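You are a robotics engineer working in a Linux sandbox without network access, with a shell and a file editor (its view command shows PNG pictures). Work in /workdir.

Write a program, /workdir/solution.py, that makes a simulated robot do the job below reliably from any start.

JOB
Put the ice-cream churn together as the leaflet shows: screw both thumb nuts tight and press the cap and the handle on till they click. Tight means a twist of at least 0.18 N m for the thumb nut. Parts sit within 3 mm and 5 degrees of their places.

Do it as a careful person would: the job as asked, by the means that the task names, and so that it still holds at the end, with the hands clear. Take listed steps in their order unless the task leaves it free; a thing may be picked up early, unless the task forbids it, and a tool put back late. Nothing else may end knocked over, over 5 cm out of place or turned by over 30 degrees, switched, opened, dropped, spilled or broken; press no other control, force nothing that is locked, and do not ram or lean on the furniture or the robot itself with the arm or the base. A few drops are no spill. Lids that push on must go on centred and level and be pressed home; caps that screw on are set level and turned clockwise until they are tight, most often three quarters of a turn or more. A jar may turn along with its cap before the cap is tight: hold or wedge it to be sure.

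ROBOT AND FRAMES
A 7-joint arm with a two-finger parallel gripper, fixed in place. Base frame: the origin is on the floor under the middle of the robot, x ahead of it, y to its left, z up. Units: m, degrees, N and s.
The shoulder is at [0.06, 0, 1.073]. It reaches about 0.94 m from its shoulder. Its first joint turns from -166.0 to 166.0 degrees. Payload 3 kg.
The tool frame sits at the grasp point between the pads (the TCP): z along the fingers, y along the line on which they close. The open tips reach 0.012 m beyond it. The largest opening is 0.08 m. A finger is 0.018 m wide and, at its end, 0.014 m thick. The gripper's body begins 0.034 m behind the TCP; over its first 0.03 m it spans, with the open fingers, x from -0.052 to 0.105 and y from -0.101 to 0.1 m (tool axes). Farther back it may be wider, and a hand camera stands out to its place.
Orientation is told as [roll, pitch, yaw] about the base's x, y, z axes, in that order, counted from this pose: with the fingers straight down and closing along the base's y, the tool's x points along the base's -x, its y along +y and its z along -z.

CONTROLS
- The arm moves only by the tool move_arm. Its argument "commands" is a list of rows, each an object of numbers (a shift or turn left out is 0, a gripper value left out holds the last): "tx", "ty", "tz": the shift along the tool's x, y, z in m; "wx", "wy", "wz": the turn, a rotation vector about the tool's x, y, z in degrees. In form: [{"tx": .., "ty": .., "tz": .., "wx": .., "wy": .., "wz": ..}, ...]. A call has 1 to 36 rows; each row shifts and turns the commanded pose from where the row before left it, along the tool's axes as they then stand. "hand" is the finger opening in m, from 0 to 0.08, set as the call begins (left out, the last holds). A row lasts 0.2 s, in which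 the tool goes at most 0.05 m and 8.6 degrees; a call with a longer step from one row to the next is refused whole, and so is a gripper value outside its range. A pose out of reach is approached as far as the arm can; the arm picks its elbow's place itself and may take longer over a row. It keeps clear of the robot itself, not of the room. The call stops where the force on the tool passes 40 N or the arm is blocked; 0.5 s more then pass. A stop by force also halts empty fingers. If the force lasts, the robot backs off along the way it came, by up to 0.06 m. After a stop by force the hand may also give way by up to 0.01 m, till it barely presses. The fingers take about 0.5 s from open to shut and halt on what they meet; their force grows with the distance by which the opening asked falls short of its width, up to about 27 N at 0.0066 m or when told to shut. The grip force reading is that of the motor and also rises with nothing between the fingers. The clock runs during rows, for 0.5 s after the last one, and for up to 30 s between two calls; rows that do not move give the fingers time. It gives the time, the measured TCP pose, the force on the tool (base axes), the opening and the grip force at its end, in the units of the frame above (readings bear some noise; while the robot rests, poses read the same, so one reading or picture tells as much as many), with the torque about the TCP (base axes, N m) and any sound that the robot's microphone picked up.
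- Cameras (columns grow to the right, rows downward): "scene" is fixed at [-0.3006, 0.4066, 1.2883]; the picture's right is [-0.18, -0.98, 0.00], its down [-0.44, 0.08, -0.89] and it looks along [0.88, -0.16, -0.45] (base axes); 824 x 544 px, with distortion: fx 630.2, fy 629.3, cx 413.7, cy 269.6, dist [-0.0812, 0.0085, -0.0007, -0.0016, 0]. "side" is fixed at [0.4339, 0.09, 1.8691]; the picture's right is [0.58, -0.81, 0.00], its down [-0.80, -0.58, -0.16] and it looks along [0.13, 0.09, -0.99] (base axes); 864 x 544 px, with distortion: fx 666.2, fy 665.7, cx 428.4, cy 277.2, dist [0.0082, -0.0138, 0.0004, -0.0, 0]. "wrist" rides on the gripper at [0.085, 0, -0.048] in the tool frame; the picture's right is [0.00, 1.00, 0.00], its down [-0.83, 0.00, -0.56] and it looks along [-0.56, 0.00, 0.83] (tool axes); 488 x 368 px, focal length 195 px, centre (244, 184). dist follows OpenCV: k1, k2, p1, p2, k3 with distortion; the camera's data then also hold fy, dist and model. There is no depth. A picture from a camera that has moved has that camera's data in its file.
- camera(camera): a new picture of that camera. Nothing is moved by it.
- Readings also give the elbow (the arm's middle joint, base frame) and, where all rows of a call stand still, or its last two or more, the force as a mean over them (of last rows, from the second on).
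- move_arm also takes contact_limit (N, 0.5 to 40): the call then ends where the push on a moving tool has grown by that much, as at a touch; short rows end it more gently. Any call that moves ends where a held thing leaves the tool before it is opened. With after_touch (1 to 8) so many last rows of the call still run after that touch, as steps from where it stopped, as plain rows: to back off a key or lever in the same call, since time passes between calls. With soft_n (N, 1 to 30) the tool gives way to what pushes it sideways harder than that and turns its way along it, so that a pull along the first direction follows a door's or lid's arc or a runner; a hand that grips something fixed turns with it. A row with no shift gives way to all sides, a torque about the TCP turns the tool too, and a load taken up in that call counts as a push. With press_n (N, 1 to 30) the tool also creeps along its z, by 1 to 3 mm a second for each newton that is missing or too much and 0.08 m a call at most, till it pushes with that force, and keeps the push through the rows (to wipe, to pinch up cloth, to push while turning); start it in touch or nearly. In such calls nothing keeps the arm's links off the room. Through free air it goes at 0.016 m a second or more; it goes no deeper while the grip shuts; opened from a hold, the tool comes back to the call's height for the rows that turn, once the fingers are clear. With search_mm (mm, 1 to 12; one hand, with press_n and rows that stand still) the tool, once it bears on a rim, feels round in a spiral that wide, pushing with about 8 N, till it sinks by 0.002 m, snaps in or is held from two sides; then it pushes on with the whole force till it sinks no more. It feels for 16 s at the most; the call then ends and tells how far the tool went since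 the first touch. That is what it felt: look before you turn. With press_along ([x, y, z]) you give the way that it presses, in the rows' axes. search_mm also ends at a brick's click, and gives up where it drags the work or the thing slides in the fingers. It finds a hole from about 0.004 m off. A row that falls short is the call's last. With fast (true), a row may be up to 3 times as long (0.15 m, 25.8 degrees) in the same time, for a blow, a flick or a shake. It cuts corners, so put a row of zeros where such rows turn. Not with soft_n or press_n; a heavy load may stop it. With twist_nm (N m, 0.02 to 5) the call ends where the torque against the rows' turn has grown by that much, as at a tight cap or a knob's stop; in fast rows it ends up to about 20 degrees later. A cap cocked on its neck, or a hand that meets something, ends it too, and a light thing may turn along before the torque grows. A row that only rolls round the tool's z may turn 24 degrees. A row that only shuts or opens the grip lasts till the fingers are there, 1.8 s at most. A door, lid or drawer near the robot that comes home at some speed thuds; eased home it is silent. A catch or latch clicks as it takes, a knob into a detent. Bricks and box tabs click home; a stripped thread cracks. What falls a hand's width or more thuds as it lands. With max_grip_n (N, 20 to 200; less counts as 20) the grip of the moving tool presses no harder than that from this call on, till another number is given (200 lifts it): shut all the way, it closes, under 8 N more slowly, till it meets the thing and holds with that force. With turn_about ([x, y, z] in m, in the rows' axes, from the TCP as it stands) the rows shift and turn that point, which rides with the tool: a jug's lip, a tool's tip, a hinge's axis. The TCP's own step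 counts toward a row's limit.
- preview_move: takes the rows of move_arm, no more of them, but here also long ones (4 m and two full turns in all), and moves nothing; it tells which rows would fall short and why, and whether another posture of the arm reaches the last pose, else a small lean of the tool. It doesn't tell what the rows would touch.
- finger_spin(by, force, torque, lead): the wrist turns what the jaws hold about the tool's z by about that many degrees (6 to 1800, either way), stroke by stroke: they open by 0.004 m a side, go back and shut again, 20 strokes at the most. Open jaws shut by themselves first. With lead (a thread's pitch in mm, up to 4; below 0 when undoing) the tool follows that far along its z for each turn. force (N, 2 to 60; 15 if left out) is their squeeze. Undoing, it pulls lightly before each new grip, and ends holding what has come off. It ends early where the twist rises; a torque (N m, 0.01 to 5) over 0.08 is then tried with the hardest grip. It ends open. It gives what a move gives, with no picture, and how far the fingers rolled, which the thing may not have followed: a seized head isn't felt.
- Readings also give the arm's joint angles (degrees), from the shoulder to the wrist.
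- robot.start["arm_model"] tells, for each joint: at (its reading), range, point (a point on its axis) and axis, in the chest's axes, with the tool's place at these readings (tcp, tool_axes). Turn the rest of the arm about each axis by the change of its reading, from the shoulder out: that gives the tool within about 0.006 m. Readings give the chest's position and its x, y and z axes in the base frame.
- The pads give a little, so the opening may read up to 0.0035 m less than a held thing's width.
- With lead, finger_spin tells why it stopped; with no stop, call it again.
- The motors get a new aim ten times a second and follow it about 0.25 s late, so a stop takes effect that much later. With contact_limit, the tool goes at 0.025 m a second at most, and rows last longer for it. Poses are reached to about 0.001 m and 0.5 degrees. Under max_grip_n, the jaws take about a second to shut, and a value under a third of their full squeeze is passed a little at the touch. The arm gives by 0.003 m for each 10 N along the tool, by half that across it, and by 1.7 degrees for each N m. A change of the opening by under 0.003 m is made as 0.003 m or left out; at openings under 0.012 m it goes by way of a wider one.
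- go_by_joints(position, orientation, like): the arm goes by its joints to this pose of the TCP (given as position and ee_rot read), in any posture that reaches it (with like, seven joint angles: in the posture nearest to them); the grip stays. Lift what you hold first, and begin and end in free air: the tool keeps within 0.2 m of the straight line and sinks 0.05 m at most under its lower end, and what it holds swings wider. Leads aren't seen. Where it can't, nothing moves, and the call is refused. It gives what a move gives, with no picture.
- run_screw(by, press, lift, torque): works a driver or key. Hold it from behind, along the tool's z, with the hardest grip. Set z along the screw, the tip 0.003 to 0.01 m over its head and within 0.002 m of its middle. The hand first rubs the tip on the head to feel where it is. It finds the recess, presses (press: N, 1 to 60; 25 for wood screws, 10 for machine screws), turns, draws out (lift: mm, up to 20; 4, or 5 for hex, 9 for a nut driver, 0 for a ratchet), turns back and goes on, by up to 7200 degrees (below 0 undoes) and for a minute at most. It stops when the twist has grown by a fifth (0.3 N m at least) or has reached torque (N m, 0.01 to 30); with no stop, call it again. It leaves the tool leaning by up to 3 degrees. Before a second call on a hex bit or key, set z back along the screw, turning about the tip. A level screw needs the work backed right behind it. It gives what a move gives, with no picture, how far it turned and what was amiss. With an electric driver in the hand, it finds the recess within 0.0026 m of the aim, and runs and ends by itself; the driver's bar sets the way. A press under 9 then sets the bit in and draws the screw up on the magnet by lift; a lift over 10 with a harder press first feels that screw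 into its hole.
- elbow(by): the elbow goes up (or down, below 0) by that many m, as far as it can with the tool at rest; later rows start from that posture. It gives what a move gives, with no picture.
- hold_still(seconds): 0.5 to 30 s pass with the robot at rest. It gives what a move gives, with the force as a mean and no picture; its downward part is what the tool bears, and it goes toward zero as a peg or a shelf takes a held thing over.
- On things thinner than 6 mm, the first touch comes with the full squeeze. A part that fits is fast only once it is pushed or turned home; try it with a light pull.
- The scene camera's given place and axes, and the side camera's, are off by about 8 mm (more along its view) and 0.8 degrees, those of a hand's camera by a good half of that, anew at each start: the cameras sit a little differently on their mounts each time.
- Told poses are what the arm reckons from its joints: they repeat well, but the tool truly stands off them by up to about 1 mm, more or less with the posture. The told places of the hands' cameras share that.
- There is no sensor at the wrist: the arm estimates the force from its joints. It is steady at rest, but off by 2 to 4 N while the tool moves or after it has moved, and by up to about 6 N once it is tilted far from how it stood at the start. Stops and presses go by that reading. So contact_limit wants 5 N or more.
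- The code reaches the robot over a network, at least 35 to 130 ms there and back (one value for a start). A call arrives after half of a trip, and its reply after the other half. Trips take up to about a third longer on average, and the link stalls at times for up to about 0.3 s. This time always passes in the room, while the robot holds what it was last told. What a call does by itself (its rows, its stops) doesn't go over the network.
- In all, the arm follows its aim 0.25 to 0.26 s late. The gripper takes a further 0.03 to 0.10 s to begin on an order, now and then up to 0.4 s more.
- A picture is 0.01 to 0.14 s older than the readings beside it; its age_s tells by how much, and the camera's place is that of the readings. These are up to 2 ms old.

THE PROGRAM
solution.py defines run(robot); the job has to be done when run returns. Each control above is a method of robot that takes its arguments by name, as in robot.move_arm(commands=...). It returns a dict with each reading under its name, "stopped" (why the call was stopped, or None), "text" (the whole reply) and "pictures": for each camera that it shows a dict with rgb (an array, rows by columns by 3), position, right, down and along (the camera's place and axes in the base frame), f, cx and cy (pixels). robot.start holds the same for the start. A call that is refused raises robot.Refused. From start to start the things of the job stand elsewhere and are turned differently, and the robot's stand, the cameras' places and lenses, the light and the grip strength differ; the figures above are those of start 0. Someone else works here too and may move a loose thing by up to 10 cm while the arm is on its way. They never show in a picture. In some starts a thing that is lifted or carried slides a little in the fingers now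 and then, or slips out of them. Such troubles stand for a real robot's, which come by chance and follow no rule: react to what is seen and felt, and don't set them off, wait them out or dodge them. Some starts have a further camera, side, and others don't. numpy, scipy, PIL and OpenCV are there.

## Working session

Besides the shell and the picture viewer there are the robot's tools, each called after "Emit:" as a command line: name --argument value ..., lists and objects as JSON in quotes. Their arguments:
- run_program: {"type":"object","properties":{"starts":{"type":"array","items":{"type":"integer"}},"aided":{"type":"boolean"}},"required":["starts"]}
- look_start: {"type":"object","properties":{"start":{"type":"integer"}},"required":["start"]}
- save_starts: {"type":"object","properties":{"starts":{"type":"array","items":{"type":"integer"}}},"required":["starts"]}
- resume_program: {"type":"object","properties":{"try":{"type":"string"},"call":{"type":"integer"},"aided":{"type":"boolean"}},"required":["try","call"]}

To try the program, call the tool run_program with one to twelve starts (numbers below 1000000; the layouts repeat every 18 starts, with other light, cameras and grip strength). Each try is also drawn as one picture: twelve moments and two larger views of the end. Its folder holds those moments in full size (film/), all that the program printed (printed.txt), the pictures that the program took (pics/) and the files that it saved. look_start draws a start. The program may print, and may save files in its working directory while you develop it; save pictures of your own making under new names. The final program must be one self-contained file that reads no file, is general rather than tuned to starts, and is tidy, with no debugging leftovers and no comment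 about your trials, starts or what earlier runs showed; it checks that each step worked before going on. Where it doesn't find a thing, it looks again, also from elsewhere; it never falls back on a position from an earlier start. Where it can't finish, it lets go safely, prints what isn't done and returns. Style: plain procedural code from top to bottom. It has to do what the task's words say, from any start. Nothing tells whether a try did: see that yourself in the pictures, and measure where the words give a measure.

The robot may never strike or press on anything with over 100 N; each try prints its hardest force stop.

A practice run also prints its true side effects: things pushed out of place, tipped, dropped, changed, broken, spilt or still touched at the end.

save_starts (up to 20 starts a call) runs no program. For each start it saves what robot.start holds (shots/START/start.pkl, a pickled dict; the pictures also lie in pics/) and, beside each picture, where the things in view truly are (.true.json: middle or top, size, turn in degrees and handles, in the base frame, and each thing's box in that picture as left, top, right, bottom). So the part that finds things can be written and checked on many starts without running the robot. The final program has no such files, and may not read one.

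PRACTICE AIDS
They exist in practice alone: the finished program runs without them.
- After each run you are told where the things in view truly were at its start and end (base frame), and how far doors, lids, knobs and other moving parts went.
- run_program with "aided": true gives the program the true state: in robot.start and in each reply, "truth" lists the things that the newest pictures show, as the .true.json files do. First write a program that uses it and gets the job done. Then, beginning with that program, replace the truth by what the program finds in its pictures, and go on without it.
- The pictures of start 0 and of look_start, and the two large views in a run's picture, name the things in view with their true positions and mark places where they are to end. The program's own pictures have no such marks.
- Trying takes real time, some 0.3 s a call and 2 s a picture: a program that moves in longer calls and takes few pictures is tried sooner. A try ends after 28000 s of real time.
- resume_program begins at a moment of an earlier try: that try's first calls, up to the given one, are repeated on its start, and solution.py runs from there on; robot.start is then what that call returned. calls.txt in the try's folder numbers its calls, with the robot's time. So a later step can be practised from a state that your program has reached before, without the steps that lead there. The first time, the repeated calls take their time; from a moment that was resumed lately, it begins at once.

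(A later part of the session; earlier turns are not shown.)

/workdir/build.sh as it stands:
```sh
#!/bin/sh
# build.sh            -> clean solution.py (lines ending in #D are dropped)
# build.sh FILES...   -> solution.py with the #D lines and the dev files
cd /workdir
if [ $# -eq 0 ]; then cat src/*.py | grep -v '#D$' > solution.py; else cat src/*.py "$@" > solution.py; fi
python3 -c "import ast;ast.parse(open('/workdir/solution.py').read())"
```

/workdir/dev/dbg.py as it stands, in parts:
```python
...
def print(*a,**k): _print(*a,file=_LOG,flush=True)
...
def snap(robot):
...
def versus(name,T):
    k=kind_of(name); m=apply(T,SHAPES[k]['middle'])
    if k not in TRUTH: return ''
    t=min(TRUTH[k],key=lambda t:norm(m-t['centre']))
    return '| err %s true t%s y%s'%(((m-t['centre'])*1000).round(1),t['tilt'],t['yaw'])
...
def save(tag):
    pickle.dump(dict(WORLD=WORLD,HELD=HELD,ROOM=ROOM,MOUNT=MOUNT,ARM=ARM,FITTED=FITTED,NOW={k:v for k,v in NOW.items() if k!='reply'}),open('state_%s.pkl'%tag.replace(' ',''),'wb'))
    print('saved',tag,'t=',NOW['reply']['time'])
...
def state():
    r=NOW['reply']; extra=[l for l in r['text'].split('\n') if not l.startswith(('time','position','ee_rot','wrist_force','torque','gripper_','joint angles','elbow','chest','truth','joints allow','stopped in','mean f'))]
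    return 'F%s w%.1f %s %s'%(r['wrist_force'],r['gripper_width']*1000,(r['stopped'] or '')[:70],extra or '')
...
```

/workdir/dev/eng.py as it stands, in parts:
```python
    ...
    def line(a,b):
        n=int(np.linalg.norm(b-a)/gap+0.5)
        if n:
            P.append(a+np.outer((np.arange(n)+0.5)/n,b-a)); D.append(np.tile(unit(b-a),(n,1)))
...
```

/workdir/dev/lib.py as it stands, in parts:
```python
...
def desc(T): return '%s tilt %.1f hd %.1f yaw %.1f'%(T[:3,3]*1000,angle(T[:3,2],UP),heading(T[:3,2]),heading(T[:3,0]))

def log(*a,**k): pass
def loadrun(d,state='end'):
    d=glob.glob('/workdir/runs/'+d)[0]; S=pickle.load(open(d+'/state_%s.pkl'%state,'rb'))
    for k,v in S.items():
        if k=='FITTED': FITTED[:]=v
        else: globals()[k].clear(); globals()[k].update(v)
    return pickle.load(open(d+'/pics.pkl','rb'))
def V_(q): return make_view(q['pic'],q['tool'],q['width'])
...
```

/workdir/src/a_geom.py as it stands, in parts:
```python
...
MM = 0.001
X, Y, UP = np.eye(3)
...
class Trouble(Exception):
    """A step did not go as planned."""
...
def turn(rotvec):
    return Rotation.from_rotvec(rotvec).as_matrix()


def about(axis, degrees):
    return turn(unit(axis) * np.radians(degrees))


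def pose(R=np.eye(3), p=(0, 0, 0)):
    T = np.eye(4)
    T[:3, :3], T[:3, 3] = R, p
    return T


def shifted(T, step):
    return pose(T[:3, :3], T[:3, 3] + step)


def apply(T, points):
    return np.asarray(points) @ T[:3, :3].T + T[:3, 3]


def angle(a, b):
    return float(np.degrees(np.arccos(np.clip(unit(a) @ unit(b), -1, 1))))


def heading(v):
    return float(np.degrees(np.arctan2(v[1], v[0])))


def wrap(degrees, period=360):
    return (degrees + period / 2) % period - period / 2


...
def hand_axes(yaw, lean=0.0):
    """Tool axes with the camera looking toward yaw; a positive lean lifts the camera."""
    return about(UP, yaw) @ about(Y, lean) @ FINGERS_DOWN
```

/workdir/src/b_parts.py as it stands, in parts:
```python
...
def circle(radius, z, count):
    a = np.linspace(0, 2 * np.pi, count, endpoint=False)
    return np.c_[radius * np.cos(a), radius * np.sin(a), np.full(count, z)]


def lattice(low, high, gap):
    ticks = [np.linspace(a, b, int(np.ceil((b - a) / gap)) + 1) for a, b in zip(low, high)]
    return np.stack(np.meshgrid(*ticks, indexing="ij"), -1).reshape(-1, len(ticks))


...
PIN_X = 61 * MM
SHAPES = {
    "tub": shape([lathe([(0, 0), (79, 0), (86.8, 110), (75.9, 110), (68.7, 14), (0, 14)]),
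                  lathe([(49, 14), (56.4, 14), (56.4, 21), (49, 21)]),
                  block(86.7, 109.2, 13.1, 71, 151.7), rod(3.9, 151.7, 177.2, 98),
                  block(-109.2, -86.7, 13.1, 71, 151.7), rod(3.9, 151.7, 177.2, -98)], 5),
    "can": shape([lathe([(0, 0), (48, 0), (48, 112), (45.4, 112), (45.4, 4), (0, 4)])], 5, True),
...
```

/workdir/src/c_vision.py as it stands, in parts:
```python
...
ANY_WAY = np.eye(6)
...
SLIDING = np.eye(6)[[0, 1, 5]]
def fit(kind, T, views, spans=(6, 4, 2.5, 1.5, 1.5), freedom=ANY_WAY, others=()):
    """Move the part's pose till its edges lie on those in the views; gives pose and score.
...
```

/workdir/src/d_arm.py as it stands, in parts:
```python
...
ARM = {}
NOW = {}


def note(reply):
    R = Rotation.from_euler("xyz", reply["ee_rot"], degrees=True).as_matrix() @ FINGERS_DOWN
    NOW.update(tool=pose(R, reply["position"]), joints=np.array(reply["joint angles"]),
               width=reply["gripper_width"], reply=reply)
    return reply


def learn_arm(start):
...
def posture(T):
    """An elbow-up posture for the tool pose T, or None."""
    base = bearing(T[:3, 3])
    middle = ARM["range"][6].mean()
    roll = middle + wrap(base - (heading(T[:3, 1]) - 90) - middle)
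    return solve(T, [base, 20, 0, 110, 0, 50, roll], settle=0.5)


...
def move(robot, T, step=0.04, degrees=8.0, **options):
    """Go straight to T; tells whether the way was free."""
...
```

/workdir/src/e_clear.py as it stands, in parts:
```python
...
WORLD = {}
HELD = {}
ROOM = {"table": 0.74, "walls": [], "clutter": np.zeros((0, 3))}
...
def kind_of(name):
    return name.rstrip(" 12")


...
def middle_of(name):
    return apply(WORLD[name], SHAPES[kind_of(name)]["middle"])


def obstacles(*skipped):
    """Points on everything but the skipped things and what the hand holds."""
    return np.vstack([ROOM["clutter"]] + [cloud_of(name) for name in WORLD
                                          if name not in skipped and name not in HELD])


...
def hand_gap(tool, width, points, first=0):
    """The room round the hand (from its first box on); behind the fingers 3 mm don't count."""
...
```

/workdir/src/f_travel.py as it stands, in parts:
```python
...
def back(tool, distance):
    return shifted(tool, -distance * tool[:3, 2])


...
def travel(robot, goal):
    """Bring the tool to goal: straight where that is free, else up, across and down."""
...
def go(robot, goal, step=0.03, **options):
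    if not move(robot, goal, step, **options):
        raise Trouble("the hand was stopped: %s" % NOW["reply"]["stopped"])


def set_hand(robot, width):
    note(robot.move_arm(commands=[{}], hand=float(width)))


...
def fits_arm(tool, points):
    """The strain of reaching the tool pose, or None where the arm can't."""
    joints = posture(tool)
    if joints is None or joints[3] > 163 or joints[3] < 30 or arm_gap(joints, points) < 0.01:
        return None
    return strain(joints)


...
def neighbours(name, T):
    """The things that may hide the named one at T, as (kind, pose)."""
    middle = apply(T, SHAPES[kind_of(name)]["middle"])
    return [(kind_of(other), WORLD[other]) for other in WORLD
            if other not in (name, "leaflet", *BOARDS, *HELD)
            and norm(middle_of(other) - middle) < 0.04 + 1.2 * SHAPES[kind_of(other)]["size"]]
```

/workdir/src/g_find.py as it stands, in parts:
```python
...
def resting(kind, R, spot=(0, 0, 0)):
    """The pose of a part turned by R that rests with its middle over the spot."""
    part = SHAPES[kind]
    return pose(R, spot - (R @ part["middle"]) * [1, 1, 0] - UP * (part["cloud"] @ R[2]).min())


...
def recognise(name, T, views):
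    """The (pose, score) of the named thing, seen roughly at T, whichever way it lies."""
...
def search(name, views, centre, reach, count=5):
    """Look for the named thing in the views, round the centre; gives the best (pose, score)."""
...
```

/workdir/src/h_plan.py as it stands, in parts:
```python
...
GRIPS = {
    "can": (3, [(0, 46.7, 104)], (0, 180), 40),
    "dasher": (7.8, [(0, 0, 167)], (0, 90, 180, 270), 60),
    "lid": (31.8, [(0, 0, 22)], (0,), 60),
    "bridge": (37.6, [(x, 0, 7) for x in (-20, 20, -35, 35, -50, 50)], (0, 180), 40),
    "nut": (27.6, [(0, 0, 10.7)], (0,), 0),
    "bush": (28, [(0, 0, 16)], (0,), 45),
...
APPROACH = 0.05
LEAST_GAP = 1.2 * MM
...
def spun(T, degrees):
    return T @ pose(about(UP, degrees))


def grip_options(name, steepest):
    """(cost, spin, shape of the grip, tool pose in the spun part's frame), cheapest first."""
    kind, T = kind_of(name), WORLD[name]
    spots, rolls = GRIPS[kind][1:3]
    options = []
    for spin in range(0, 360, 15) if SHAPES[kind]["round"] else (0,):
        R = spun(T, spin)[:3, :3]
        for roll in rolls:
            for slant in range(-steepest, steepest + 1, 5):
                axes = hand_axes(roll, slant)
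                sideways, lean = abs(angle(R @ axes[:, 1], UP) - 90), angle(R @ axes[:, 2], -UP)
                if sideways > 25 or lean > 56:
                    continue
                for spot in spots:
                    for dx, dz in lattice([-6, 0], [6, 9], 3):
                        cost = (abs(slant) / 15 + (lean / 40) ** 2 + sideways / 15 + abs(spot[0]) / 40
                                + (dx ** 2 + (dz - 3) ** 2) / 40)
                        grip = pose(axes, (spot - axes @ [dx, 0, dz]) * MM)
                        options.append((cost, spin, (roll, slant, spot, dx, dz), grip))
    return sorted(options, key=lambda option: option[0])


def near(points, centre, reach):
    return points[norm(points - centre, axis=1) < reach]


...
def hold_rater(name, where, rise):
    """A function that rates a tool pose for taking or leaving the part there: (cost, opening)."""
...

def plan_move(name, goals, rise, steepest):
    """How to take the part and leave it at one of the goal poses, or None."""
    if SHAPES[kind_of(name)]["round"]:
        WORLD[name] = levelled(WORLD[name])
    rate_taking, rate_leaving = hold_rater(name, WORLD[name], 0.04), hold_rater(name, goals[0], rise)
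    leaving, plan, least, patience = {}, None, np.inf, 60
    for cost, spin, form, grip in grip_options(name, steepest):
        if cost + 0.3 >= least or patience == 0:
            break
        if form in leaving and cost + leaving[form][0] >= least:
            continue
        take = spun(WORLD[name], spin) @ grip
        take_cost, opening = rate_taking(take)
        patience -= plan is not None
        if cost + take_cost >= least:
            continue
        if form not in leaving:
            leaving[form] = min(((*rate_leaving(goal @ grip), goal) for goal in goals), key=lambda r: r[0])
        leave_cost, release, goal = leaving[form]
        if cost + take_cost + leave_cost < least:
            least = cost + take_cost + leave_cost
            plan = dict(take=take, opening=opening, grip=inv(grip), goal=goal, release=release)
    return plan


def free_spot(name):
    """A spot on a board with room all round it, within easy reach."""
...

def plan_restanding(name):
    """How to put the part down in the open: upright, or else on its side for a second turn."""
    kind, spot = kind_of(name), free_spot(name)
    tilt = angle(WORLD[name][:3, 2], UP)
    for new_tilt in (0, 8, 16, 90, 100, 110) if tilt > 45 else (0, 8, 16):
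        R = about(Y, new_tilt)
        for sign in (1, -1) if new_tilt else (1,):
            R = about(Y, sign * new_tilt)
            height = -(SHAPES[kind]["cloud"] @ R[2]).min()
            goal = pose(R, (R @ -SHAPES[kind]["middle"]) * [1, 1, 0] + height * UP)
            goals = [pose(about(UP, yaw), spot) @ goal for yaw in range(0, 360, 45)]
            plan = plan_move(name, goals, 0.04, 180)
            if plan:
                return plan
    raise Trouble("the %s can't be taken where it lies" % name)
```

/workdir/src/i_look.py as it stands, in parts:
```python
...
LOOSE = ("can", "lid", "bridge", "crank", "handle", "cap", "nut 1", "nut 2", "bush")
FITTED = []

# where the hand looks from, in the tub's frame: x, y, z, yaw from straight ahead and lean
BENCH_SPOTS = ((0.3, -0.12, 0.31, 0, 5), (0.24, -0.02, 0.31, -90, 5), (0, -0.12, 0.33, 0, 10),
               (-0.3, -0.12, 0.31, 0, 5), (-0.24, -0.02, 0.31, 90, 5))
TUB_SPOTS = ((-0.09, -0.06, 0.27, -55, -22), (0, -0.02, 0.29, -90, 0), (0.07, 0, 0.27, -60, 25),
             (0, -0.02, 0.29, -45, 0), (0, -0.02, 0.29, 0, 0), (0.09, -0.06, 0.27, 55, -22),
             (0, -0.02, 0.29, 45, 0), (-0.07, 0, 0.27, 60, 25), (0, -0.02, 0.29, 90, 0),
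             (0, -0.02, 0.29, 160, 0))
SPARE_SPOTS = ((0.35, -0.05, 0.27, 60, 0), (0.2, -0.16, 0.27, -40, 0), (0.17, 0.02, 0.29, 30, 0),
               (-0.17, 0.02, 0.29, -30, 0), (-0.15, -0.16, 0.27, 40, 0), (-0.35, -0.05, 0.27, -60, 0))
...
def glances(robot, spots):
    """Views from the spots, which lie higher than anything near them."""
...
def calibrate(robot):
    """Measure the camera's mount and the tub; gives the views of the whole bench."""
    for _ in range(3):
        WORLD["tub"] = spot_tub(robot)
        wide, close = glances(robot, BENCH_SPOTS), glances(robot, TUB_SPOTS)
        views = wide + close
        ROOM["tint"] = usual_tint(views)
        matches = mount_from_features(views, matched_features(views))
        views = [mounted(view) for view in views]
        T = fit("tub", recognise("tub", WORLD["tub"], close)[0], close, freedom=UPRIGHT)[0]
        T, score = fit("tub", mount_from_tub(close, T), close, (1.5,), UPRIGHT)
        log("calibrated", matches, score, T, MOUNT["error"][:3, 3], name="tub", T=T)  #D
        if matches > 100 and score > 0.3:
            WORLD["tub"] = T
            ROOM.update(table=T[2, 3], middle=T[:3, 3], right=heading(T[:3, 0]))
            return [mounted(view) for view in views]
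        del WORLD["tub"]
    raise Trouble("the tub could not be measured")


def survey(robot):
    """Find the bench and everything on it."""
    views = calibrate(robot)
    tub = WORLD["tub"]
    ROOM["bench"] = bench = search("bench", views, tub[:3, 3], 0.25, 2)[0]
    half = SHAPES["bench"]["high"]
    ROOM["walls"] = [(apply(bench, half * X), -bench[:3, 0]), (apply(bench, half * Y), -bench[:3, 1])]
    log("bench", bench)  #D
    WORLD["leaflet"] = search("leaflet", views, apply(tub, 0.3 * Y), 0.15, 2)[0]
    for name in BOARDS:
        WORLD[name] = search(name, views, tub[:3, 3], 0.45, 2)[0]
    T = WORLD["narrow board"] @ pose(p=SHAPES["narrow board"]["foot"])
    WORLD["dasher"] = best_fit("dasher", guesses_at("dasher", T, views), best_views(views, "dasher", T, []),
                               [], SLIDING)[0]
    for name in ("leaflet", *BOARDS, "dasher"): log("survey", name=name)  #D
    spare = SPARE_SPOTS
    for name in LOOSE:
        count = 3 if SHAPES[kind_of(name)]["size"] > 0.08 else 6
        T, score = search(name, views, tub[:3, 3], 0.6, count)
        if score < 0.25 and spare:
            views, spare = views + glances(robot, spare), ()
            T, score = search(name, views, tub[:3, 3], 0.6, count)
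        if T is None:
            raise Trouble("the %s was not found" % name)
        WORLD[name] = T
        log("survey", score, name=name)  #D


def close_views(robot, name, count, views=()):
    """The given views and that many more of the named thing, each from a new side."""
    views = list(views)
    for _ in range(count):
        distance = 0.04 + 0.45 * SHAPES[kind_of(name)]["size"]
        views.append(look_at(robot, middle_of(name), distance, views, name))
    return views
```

```bash
cd /workdir; python3 - <<'E'
s=open('src/d_arm.py').read()
s=s.replace('''NOW = {}
''','''NOW = {}
HEARD = []
''').replace('''               width=reply["gripper_width"], reply=reply)
''','''               width=reply["gripper_width"], reply=reply)
    HEARD.extend(line for line in reply["text"].splitlines() if line.startswith("heard"))
''')
open('src/d_arm.py','w').write(s)

s=open('src/h_plan.py').read()
s=s.replace('"nut": (27.6, [(0, 0, 10.7)], (0,), 0)','"nut": (27.6, [(0, 0, 10.7)], (0,), 50)')
s=s.replace('"dasher": (7.8, [(0, 0, 167)]','"dasher": (7.8, [(0, 0, 169.5)]')
i=s.index('def grip_options('); j=s.index('def near(')
s=s[:i]+'''def grip_options(name, steepest, skews):
    """(cost, form of the grip, tool pose to take the part, tool pose in its frame), cheapest first.

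    A grip with a skew meets the part's faces at an angle and turns the part as it shuts.
    """
    kind, options = kind_of(name), []
    spots, rolls = GRIPS[kind][1:3]
    spins = range(0, 360, 15) if SHAPES[kind]["round"] else (0,)
    for spin, roll, skew in product(spins, rolls, skews):
        T = spun(WORLD[name], spin)
        for slant in range(-steepest, steepest + 1, 5):
            axes, askew = hand_axes(roll, slant), pose(about(X, skew))
            R = T[:3, :3] @ axes @ askew[:3, :3]
            sideways, lean = abs(angle(R[:, 1], UP) - 90), angle(R[:, 2], -UP)
            if sideways > 25 or lean > 56:
                continue
            for spot, (dx, dz) in product(spots, lattice([-6, 0], [6, 9], 3)):
                cost = (abs(slant) / 15 + (lean / 40) ** 2 + sideways / 15 + abs(spot[0]) / 40
                        + (dx ** 2 + (dz - 3) ** 2) / 40 + abs(skew) / 8)
                hold, offset = pose(axes, np.array(spot) * MM), pose(p=[-dx * MM, 0, -dz * MM])
                options.append((cost, (roll, slant, spot, dx, dz), T @ hold @ askew @ offset, hold @ offset))
    return sorted(options, key=lambda option: option[0])


'''+s[j:]
s=s.replace('''def plan_move(name, goals, rise, steepest):
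    """How to take the part and leave it at one of the goal poses, or None."""''','''def plan_move(name, lift, goals, rise, steepest, skews=(0,)):
    """How to take the part and leave it at one of the goal poses, or None.

    It is lifted straight up by lift, and lowered from rise over the goal.
    """''')
s=s.replace('hold_rater(name, WORLD[name], 0.04)','hold_rater(name, WORLD[name], lift)')
s=s.replace('for cost, spin, form, grip in grip_options(name, steepest):','for cost, form, take, grip in grip_options(name, steepest, skews):').replace('''        take = spun(WORLD[name], spin) @ grip
''','')
s=s.replace('plan = dict(take=take, opening=opening, grip=inv(grip), goal=goal, release=release)','plan = dict(take=take, opening=opening, grip=inv(grip), lift=lift, goal=goal, rise=rise,\n                        release=release, cost=least)')
i=s.index('def plan_restanding(')
s=s[:i]+'''def plan_restanding(name, lift):
    """How to put the part down in the open: upright, or else on its side for a second turn."""
    kind, spot = kind_of(name), free_spot(name)
    tilts = [0, 8, -8, 16, -16]
    if angle(WORLD[name][:3, 2], UP) > 45:
        tilts += [90, -90, 100, -100, 110, -110]
    for tilt in tilts:
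        goals = [resting(kind, about(UP, yaw) @ about(Y, tilt), spot) for yaw in range(0, 360, 45)]
        plan = plan_move(name, lift, goals, 0.03, 180, (0,) if SHAPES[kind]["round"] else (0, -12, 12, -24, 24))
        if plan:
            return plan
    raise Trouble("the %s can't be taken where it lies" % name)


def upright_hand(point, width, name):
    """The easiest pose with the fingers straight down at the point, on the named part."""
    points, options = obstacles(name), []
    for yaw in range(0, 360, 15):
        tool = pose(hand_axes(yaw), point)
        effort = fits_arm(tool, points)
        if effort is not None and hand_gap(tool, width, points) > LEAST_GAP:
            options.append((effort + abs(posture(tool)[6] - ARM["range"][6].mean()) / 100, yaw))
    if not options:
        raise Trouble("the hand can't get at the %s" % name)
    return pose(hand_axes(min(options)[1]), point)
'''
open('src/h_plan.py','w').write(s)

s=open('src/i_look.py').read()
s+='''

def find_again(robot, name):
    """Search the whole bench for a part that is not where it was."""
    views = []
    for spots in (BENCH_SPOTS + TUB_SPOTS[1::3], SPARE_SPOTS):
        views += glances(robot, spots)
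        T, score = search(name, views, WORLD["tub"][:3, 3], 0.6, 6)
        log("find again", score, name=name, T=T)  #D
        if score > FOUND:
            return T
    raise Trouble("the %s was not found" % name)


def move_churn(T):
    """Set the tub's pose, and move what is in it along."""
    change = T @ inv(WORLD["tub"])
    for name in [name for name in WORLD if name not in HELD and in_churn(name)] + ["tub"]:
        WORLD[name] = change @ WORLD[name]


def in_churn(name):
    x, y, z = apply(inv(WORLD["tub"]), middle_of(name))
    return name != "tub" and np.hypot(x, y) < 0.115 and z > 0.04 and z - SHAPES[kind_of(name)]["middle"][2] > 0.012


def fit_tub(views, spans=(6, 4, 2.5, 1.5, 1.5)):
    others = [(kind_of(name), WORLD[name]) for name in WORLD if name not in HELD and in_churn(name)]
    return fit("tub", WORLD["tub"], views, spans, SLIDING, others)


def follow_tub(robot, views):
    """Bring the tub's pose up to date; tells whether it still stood where the views looked."""
    T, score = fit_tub(views)
    log("tub", score, name="tub", T=T)  #D
    if score > 0.6 * ROOM["sharpness"]:
        move_churn(T)
        return True
    views = glances(robot, TUB_SPOTS[::2])
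    rest = {name: WORLD.pop(name) for name in list(WORLD) if name not in HELD and in_churn(name)}
    T, score = search("tub", views, WORLD["tub"][:3, 3], 0.15, 2)
    WORLD.update(rest)
    log("tub again", score, name="tub", T=T)  #D
    if score < 0.1:
        raise Trouble("the tub was not found again")
    move_churn(T)
    return False


def fit_in_churn(name, views):
    """The (pose, score) of a part that was put into the churn."""
    kind, T, freedom = kind_of(name), WORLD[name], ANY_WAY
    if kind == "dasher":
        arm = SHAPES[kind]["middle"]
        freedom = np.array([[*np.cross(axis, arm), *axis] for axis in np.eye(3)] + [[0, 0, 1, 0, 0, 0]])
    fits = [fit(kind, shifted(T, z * MM * UP), views, (4, 2.5, 1.5, 1.5), freedom, neighbours(name, T))
            for z in (0, 4, 8)]
    return max(fits, key=lambda f: f[1])


def measure(robot, name):
    """Look closely at the named part, wherever it has got to, and set its pose."""
    for _ in range(5):
        if name not in WORLD:
            WORLD[name] = find_again(robot, name)
        aim = middle_of(name)
        views = close_views(robot, name, 3)
        if not in_churn(name):
            T, score = recognise(name, WORLD[name], views)
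        elif follow_tub(robot, views):
            T, score = fit_in_churn(name, views)
        else:
            continue
        log("measured", score, name=name, T=T)  #D
        if score > FOUND:
            WORLD[name] = T
            if norm(middle_of(name) - aim) < 0.02:
                return
            continue
        del WORLD[name]
        T, score = search(name, views[1:], aim, 0.14)
        log("searched", score, name=name, T=T)  #D
        if score > FOUND:
            WORLD[name] = T
    raise Trouble("the %s could not be measured" % name)
'''
s=s.replace('FITTED = []\n','FITTED = []\nFOUND = 0.24\n').replace('score < 0.25 and spare','score < FOUND and spare').replace('middle=T[:3, 3], right=heading(T[:3, 0]))','middle=T[:3, 3], right=heading(T[:3, 0]), sharpness=score)')
open('src/i_look.py','w').write(s)
E
cat > src/j_steps.py <<'E'


# ---------------------------------------------------------------- moving a part

def see_grip(name, view, spans=(3, 2, 1.5, 1.5)):
    """The held part's (pose in the tool frame, score), allowing for a slip between the pads."""
    tool, zero = view["tool"], np.zeros(3)
    freedom = np.array([[*tool[:3, 0], *zero], [*tool[:3, 2], *zero], [*zero, *tool[:3, 1]]])
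    others = neighbours(name, tool @ HELD[name])
    T, score = fit(kind_of(name), tool @ HELD[name], [view], spans, freedom, others)
    log("  in hand", score, apply(inv(tool) @ T, SHAPES[kind_of(name)]["middle"]) - apply(HELD[name], SHAPES[kind_of(name)]["middle"]), float(np.degrees(Rotation.from_matrix((inv(tool) @ T @ inv(HELD[name]))[:3, :3]).as_rotvec()[1])), "w%.1f" % (NOW["width"] * 1000), "believed", versus(name, tool @ HELD[name]))  #D
    return inv(tool) @ T, score


def pick(robot, name, plan):
    """Take the part as planned and lift it."""
    kind, take = kind_of(name), plan["take"]
    set_hand(robot, plan["opening"])
    travel(robot, back(take, APPROACH))
    T, score = fit(kind, WORLD[name], [snap(robot)], (2.5, 1.5), SLIDING, neighbours(name, WORLD[name]))
    log("  before", score, T[:3, 3] - WORLD[name][:3, 3])  #D
    if score < 0.2:
        raise Trouble("the %s is no longer where it was" % name)
    go(robot, back(take, 0.03), 0.005, contact_limit=8)
    go(robot, take, 0.002, contact_limit=8)
    note(robot.move_arm(commands=[{}], hand=0.0))
    miss = (inv(take) @ NOW["tool"])[:3, 3]
    log("  shut", miss, state())  #D
    HELD[name] = shifted(plan["grip"], -miss * [1, 0, 1])
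    if abs(NOW["width"] / MM - GRIPS[kind][0]) > 2.5:
        del HELD[name]
        set_hand(robot, plan["opening"])
        raise Trouble("the grip on the %s failed" % name)
    see_grip(name, snap(robot))
    go(robot, shifted(NOW["tool"], 0.015 * UP), 0.003)
    go(robot, shifted(take, plan["lift"] * UP), 0.008)
    see_grip(name, snap(robot))


def lower(robot, hand, slack):
    """Feed the held part down till the hand is at its pose; where it catches, try to each side."""
    asides = np.vstack([[0, 0, 0], circle(0.8 * MM, 0, 5), circle(1.6 * MM, 0, 8)])
    for aside in asides:
        if aside.any():
            height = NOW["tool"][2, 3] - hand[2, 3] + 3 * MM
            go(robot, shifted(NOW["tool"], 3 * MM * UP))
            go(robot, shifted(hand, aside + height * UP))
        move(robot, shifted(hand, aside - 3 * MM * UP), MM, contact_limit=6)
        log("  lowered", aside, NOW["tool"][:3, 3] - hand[:3, 3], state())  #D
        if NOW["tool"][2, 3] - hand[2, 3] < slack:
            return
    raise Trouble("the part did not go home")


def release(robot, name, opening):
    WORLD[name] = NOW["tool"] @ HELD.pop(name)
    set_hand(robot, opening)
    go(robot, back(NOW["tool"], 0.015), 0.003)
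    go(robot, back(NOW["tool"], APPROACH - 0.015), 0.01)


def deliver(robot, name, plan):
    """Carry the held part over its goal, lower it and let it go."""
    hand = plan["goal"] @ inv(HELD[name])
    travel(robot, shifted(hand, plan["rise"] * UP))
    go(robot, shifted(hand, plan["rise"] * UP))
    view = snap(robot)
    see_grip(name, view)
    T, score = fit_tub([view], (3, 2, 1.5))  #D
    log("  hover tub", score, T[:3, 3] - WORLD["tub"][:3, 3], versus("tub", WORLD["tub"]))  #D
    lower(robot, hand, 2.5 * MM)
    see_grip(name, snap(robot))  #D
    release(robot, name, plan["release"])


def let_go(robot):
    """Put down what the hand holds and get clear."""
    for name in list(HELD):
        if NOW["width"] < 1.5 * MM:
            del HELD[name], WORLD[name]
            continue
        raise Trouble("stuck")
    go(robot, back(NOW["tool"], 0.03), 0.01)


# ---------------------------------------------------------------- the assembly

# name: (the part it is centred on, x and z of its place on the tub, the height it is lowered from), mm
SEATS = {
    "can": ("tub", 0, 14, 110),
    "dasher": ("can", 0, 18, 120),
    "lid": ("can", 0, 118.5, 95),
    "bridge": ("tub", 0, 151.9, 62),
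    "nut 1": ("tub", 98, 164, 20),
    "nut 2": ("tub", -98, 164, 20),
    "bush": ("bridge", 0, 153.6, 60),
    "crank": ("bush", 0, 175.3, 38),
    "cap": ("bush", 0, 194, 20),
    "handle": ("crank", 61, 185, 30),
}
THREAD = 7 * MM
FAST = set()


def top_of(name):
    return apply(WORLD[name], SHAPES[kind_of(name)]["high"] * UP)


def seat_of(name):
    """The pose that the part is to end in."""
    base, x, z, _ = SEATS[name]
    if name == "handle":
        return WORLD[base] @ pose(p=[PIN_X, 0, 9.7 * MM])
    return shifted(WORLD["tub"] @ pose(p=[x * MM, 0, z * MM]), (top_of(base) - top_of("tub")) * [1, 1, 0])


def on_seat(name):
    """Whether the part sits at its place; one that is still to be fastened may stand higher."""
    kind, T, seat = kind_of(name), WORLD[name], seat_of(name)
    off = middle_of(name) - apply(seat, SHAPES[kind]["middle"])
    yaw = wrap(heading(T[:3, 0]) - heading(seat[:3, 0]), 180 if kind == "bridge" else 360)
    spare = THREAD if kind in ("nut", "cap", "handle") and name not in FAST else 0
    log("  off seat", name, off, angle(T[:3, 2], seat[:3, 2]), float(yaw))  #D
    return (norm(off[:2]) < (8 if kind == "dasher" else 3) * MM and off[2] < 2.5 * MM + spare
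            and angle(T[:3, 2], seat[:3, 2]) < 5 and (SHAPES[kind]["round"] or abs(yaw) < 10))


def fetch(robot, name):
    """Bring the part to its place, or first stand it where a grip for that can be had."""
    kind, seat, rise = kind_of(name), seat_of(name), SEATS[name][3] * MM
    if kind == "nut":
        seat = shifted(seat, THREAD * UP)
    lift = max(seat[2, 3] + rise - WORLD[name][2, 3], 0.02) if in_churn(name) else 0.04
    spins = range(0, 360, 30) if SHAPES[kind]["round"] else (0, 180) if kind == "bridge" else (0,)
    plan = plan_move(name, lift, [spun(seat, spin) for spin in spins], rise, GRIPS[kind][3])
    log("plan", name, plan and (round(plan["cost"], 1), desc(plan["take"]), desc(plan["goal"] @ inv(plan["grip"])), (plan["grip"][:3, 3] * 1000).round(), plan["opening"], plan["release"]))  #D
    plan = plan or plan_restanding(name, lift)
    FAST.discard(name)
    pick(robot, name, plan)
    HEARD.clear()
    deliver(robot, name, plan)


def screw_down(robot, name):
    """Turn the nut until it is tight."""
    tool = upright_hand(top_of(name) - MM * UP, 0.042, name)
    lowest = seat_of(name)[2, 3] + 14.5 * MM
    set_hand(robot, 0.042)
    travel(robot, back(tool, 0.03))
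    go(robot, tool, 0.002, contact_limit=8)
    for _ in range(6):
        reply = note(robot.finger_spin(by=720, force=60, torque=0.3, lead=1.25))
        log("  spun", reply["fingers rolled"], NOW["tool"][:3, 3] - seat_of(name)[:3, 3], state())  #D
        if "torque asked for" in (reply["stopped"] or ""):
            FAST.add(name)
            break
        if NOW["tool"][2, 3] < lowest:
            go(robot, shifted(NOW["tool"], (lowest + MM - NOW["tool"][2, 3]) * UP))
    WORLD[name] = seat_of(name)
    go(robot, back(NOW["tool"], 0.04), 0.008)


def press_home(robot, name):
    """Push on the part with the shut fingertips until it clicks."""
    tool = upright_hand(top_of(name) + 0.014 * UP, 0.0, name)
    set_hand(robot, 0.0)
    travel(robot, back(tool, 0.02))
    go(robot, tool, 0.004, contact_limit=8)
    for force in (10, 15, 20, 25, 30):
        if any("snap" in sound or "click" in sound for sound in HEARD):
            break
        note(robot.move_arm(commands=[{}] * 10, press_n=force))
        log("  pressed", force, NOW["tool"][:3, 3] - tool[:3, 3], state())  #D
    if any("snap" in sound or "click" in sound for sound in HEARD):
        FAST.add(name)
    go(robot, back(tool, 0.03), 0.005)


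def install(robot, name):
    """Look at the part and do what is still missing, until it sits fast at its place."""
    fasten = {"nut": screw_down, "cap": press_home, "handle": press_home}.get(kind_of(name))
    for _ in range(8):
        try:
            set_hand(robot, 0.08)
            measure(robot, name)
            if not on_seat(name):
                fetch(robot, name)
            elif fasten and name not in FAST:
                fasten(robot, name)
            else:
                return
        except Trouble as trouble:
            print("%s: %s" % (name, trouble))
            log("TROUBLE", state())  #D
            let_go(robot)
    raise Trouble("the %s could not be fitted" % name)


def run(robot):
    learn_arm(robot.start)
    try:
        survey(robot)
        save("survey")  #D
        for name in SEATS:
            install(robot, name)
            FITTED.append(name)
            save(name)  #D
    except Trouble as trouble:
        print("Stopped: %s. Not done: %s." % (trouble, ", ".join(n for n in SEATS if n not in FITTED)))
E
./build.sh dev/dbg.py; cd dev; cat > t_plan.py <<'E'
from lib import *
def d2(T): return 'lean%.0f'%(angle(-T[:3,2],UP)*np.sign(T[2,0]))
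for r in sys.argv[1:]:
    P=loadrun('023_start'+r,'survey'); out=[]; t0=time.time()
    for name in LOOSE:
        Q=[q for q in P if q.get('subject')==name]; T,s=recognise(name,WORLD[name],[V_(q) for q in Q])
        if s>.2: WORLD[name]=T
    for name in SEATS:
        kind, seat, rise = kind_of(name), seat_of(name), SEATS[name][3] * MM
        if kind == "nut": seat = shifted(seat, THREAD * UP)
        spins = range(0, 360, 30) if SHAPES[kind]["round"] else (0, 180) if kind == "bridge" else (0,)
        o=name[:4]
        for k in range(3):
            plan = plan_move(name, 0.04, [spun(seat, spin) for spin in spins], rise, GRIPS[kind][3])
            if plan: o+=' %.1f(%s>%s)'%(plan['cost'],d2(plan['take'])[4:],d2(plan['goal']@inv(plan['grip']))[4:]); break
            try: plan=plan_restanding(name,0.04)
            except Trouble: o+=' IMPOSSIBLE'; break
            o+=' R%.1f(%s>%s t%.0f)'%(plan['cost'],d2(plan['take'])[4:],d2(plan['goal']@inv(plan['grip']))[4:],angle(plan['goal'][:3,2],UP)); WORLD[name]=plan['goal']
        WORLD[name]=seat_of(name); out.append(o)
    print(r,' | '.join(out),'%.0fs'%(time.time()-t0))
E
(python3 t_plan.py 18 19 21 22 23 25 > /tmp/a.txt &  python3 t_plan.py 26 27 29 30 31 33 > /tmp/b.txt; wait); cat /tmp/a.txt /tmp/b.txt
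```

```text
Still running in the background as job /tmp/bash_jobs.1000/0a4f033c2946 (pid 3755).
```

```bash
cd /workdir; ls; cat /tmp/bash_jobs.1000/0a4f033c2946/rc 2>/dev/null; ps aux | grep t_plan | head; cat /tmp/a.txt /tmp/b.txt; wc -l src/*.py
```

```text
build.sh
dev
pics
runs
shots
solution.py
src
start0
tab.py
v
agent     3793  0.0  0.0   4320  2648 ?        S    20:28   0:00 grep t_plan
   78 src/a_geom.py
  109 src/b_parts.py
  230 src/c_vision.py
  100 src/d_arm.py
  110 src/e_clear.py
  127 src/f_travel.py
  284 src/g_find.py
  163 src/h_plan.py
  200 src/i_look.py
  209 src/j_steps.py
 1610 total
```

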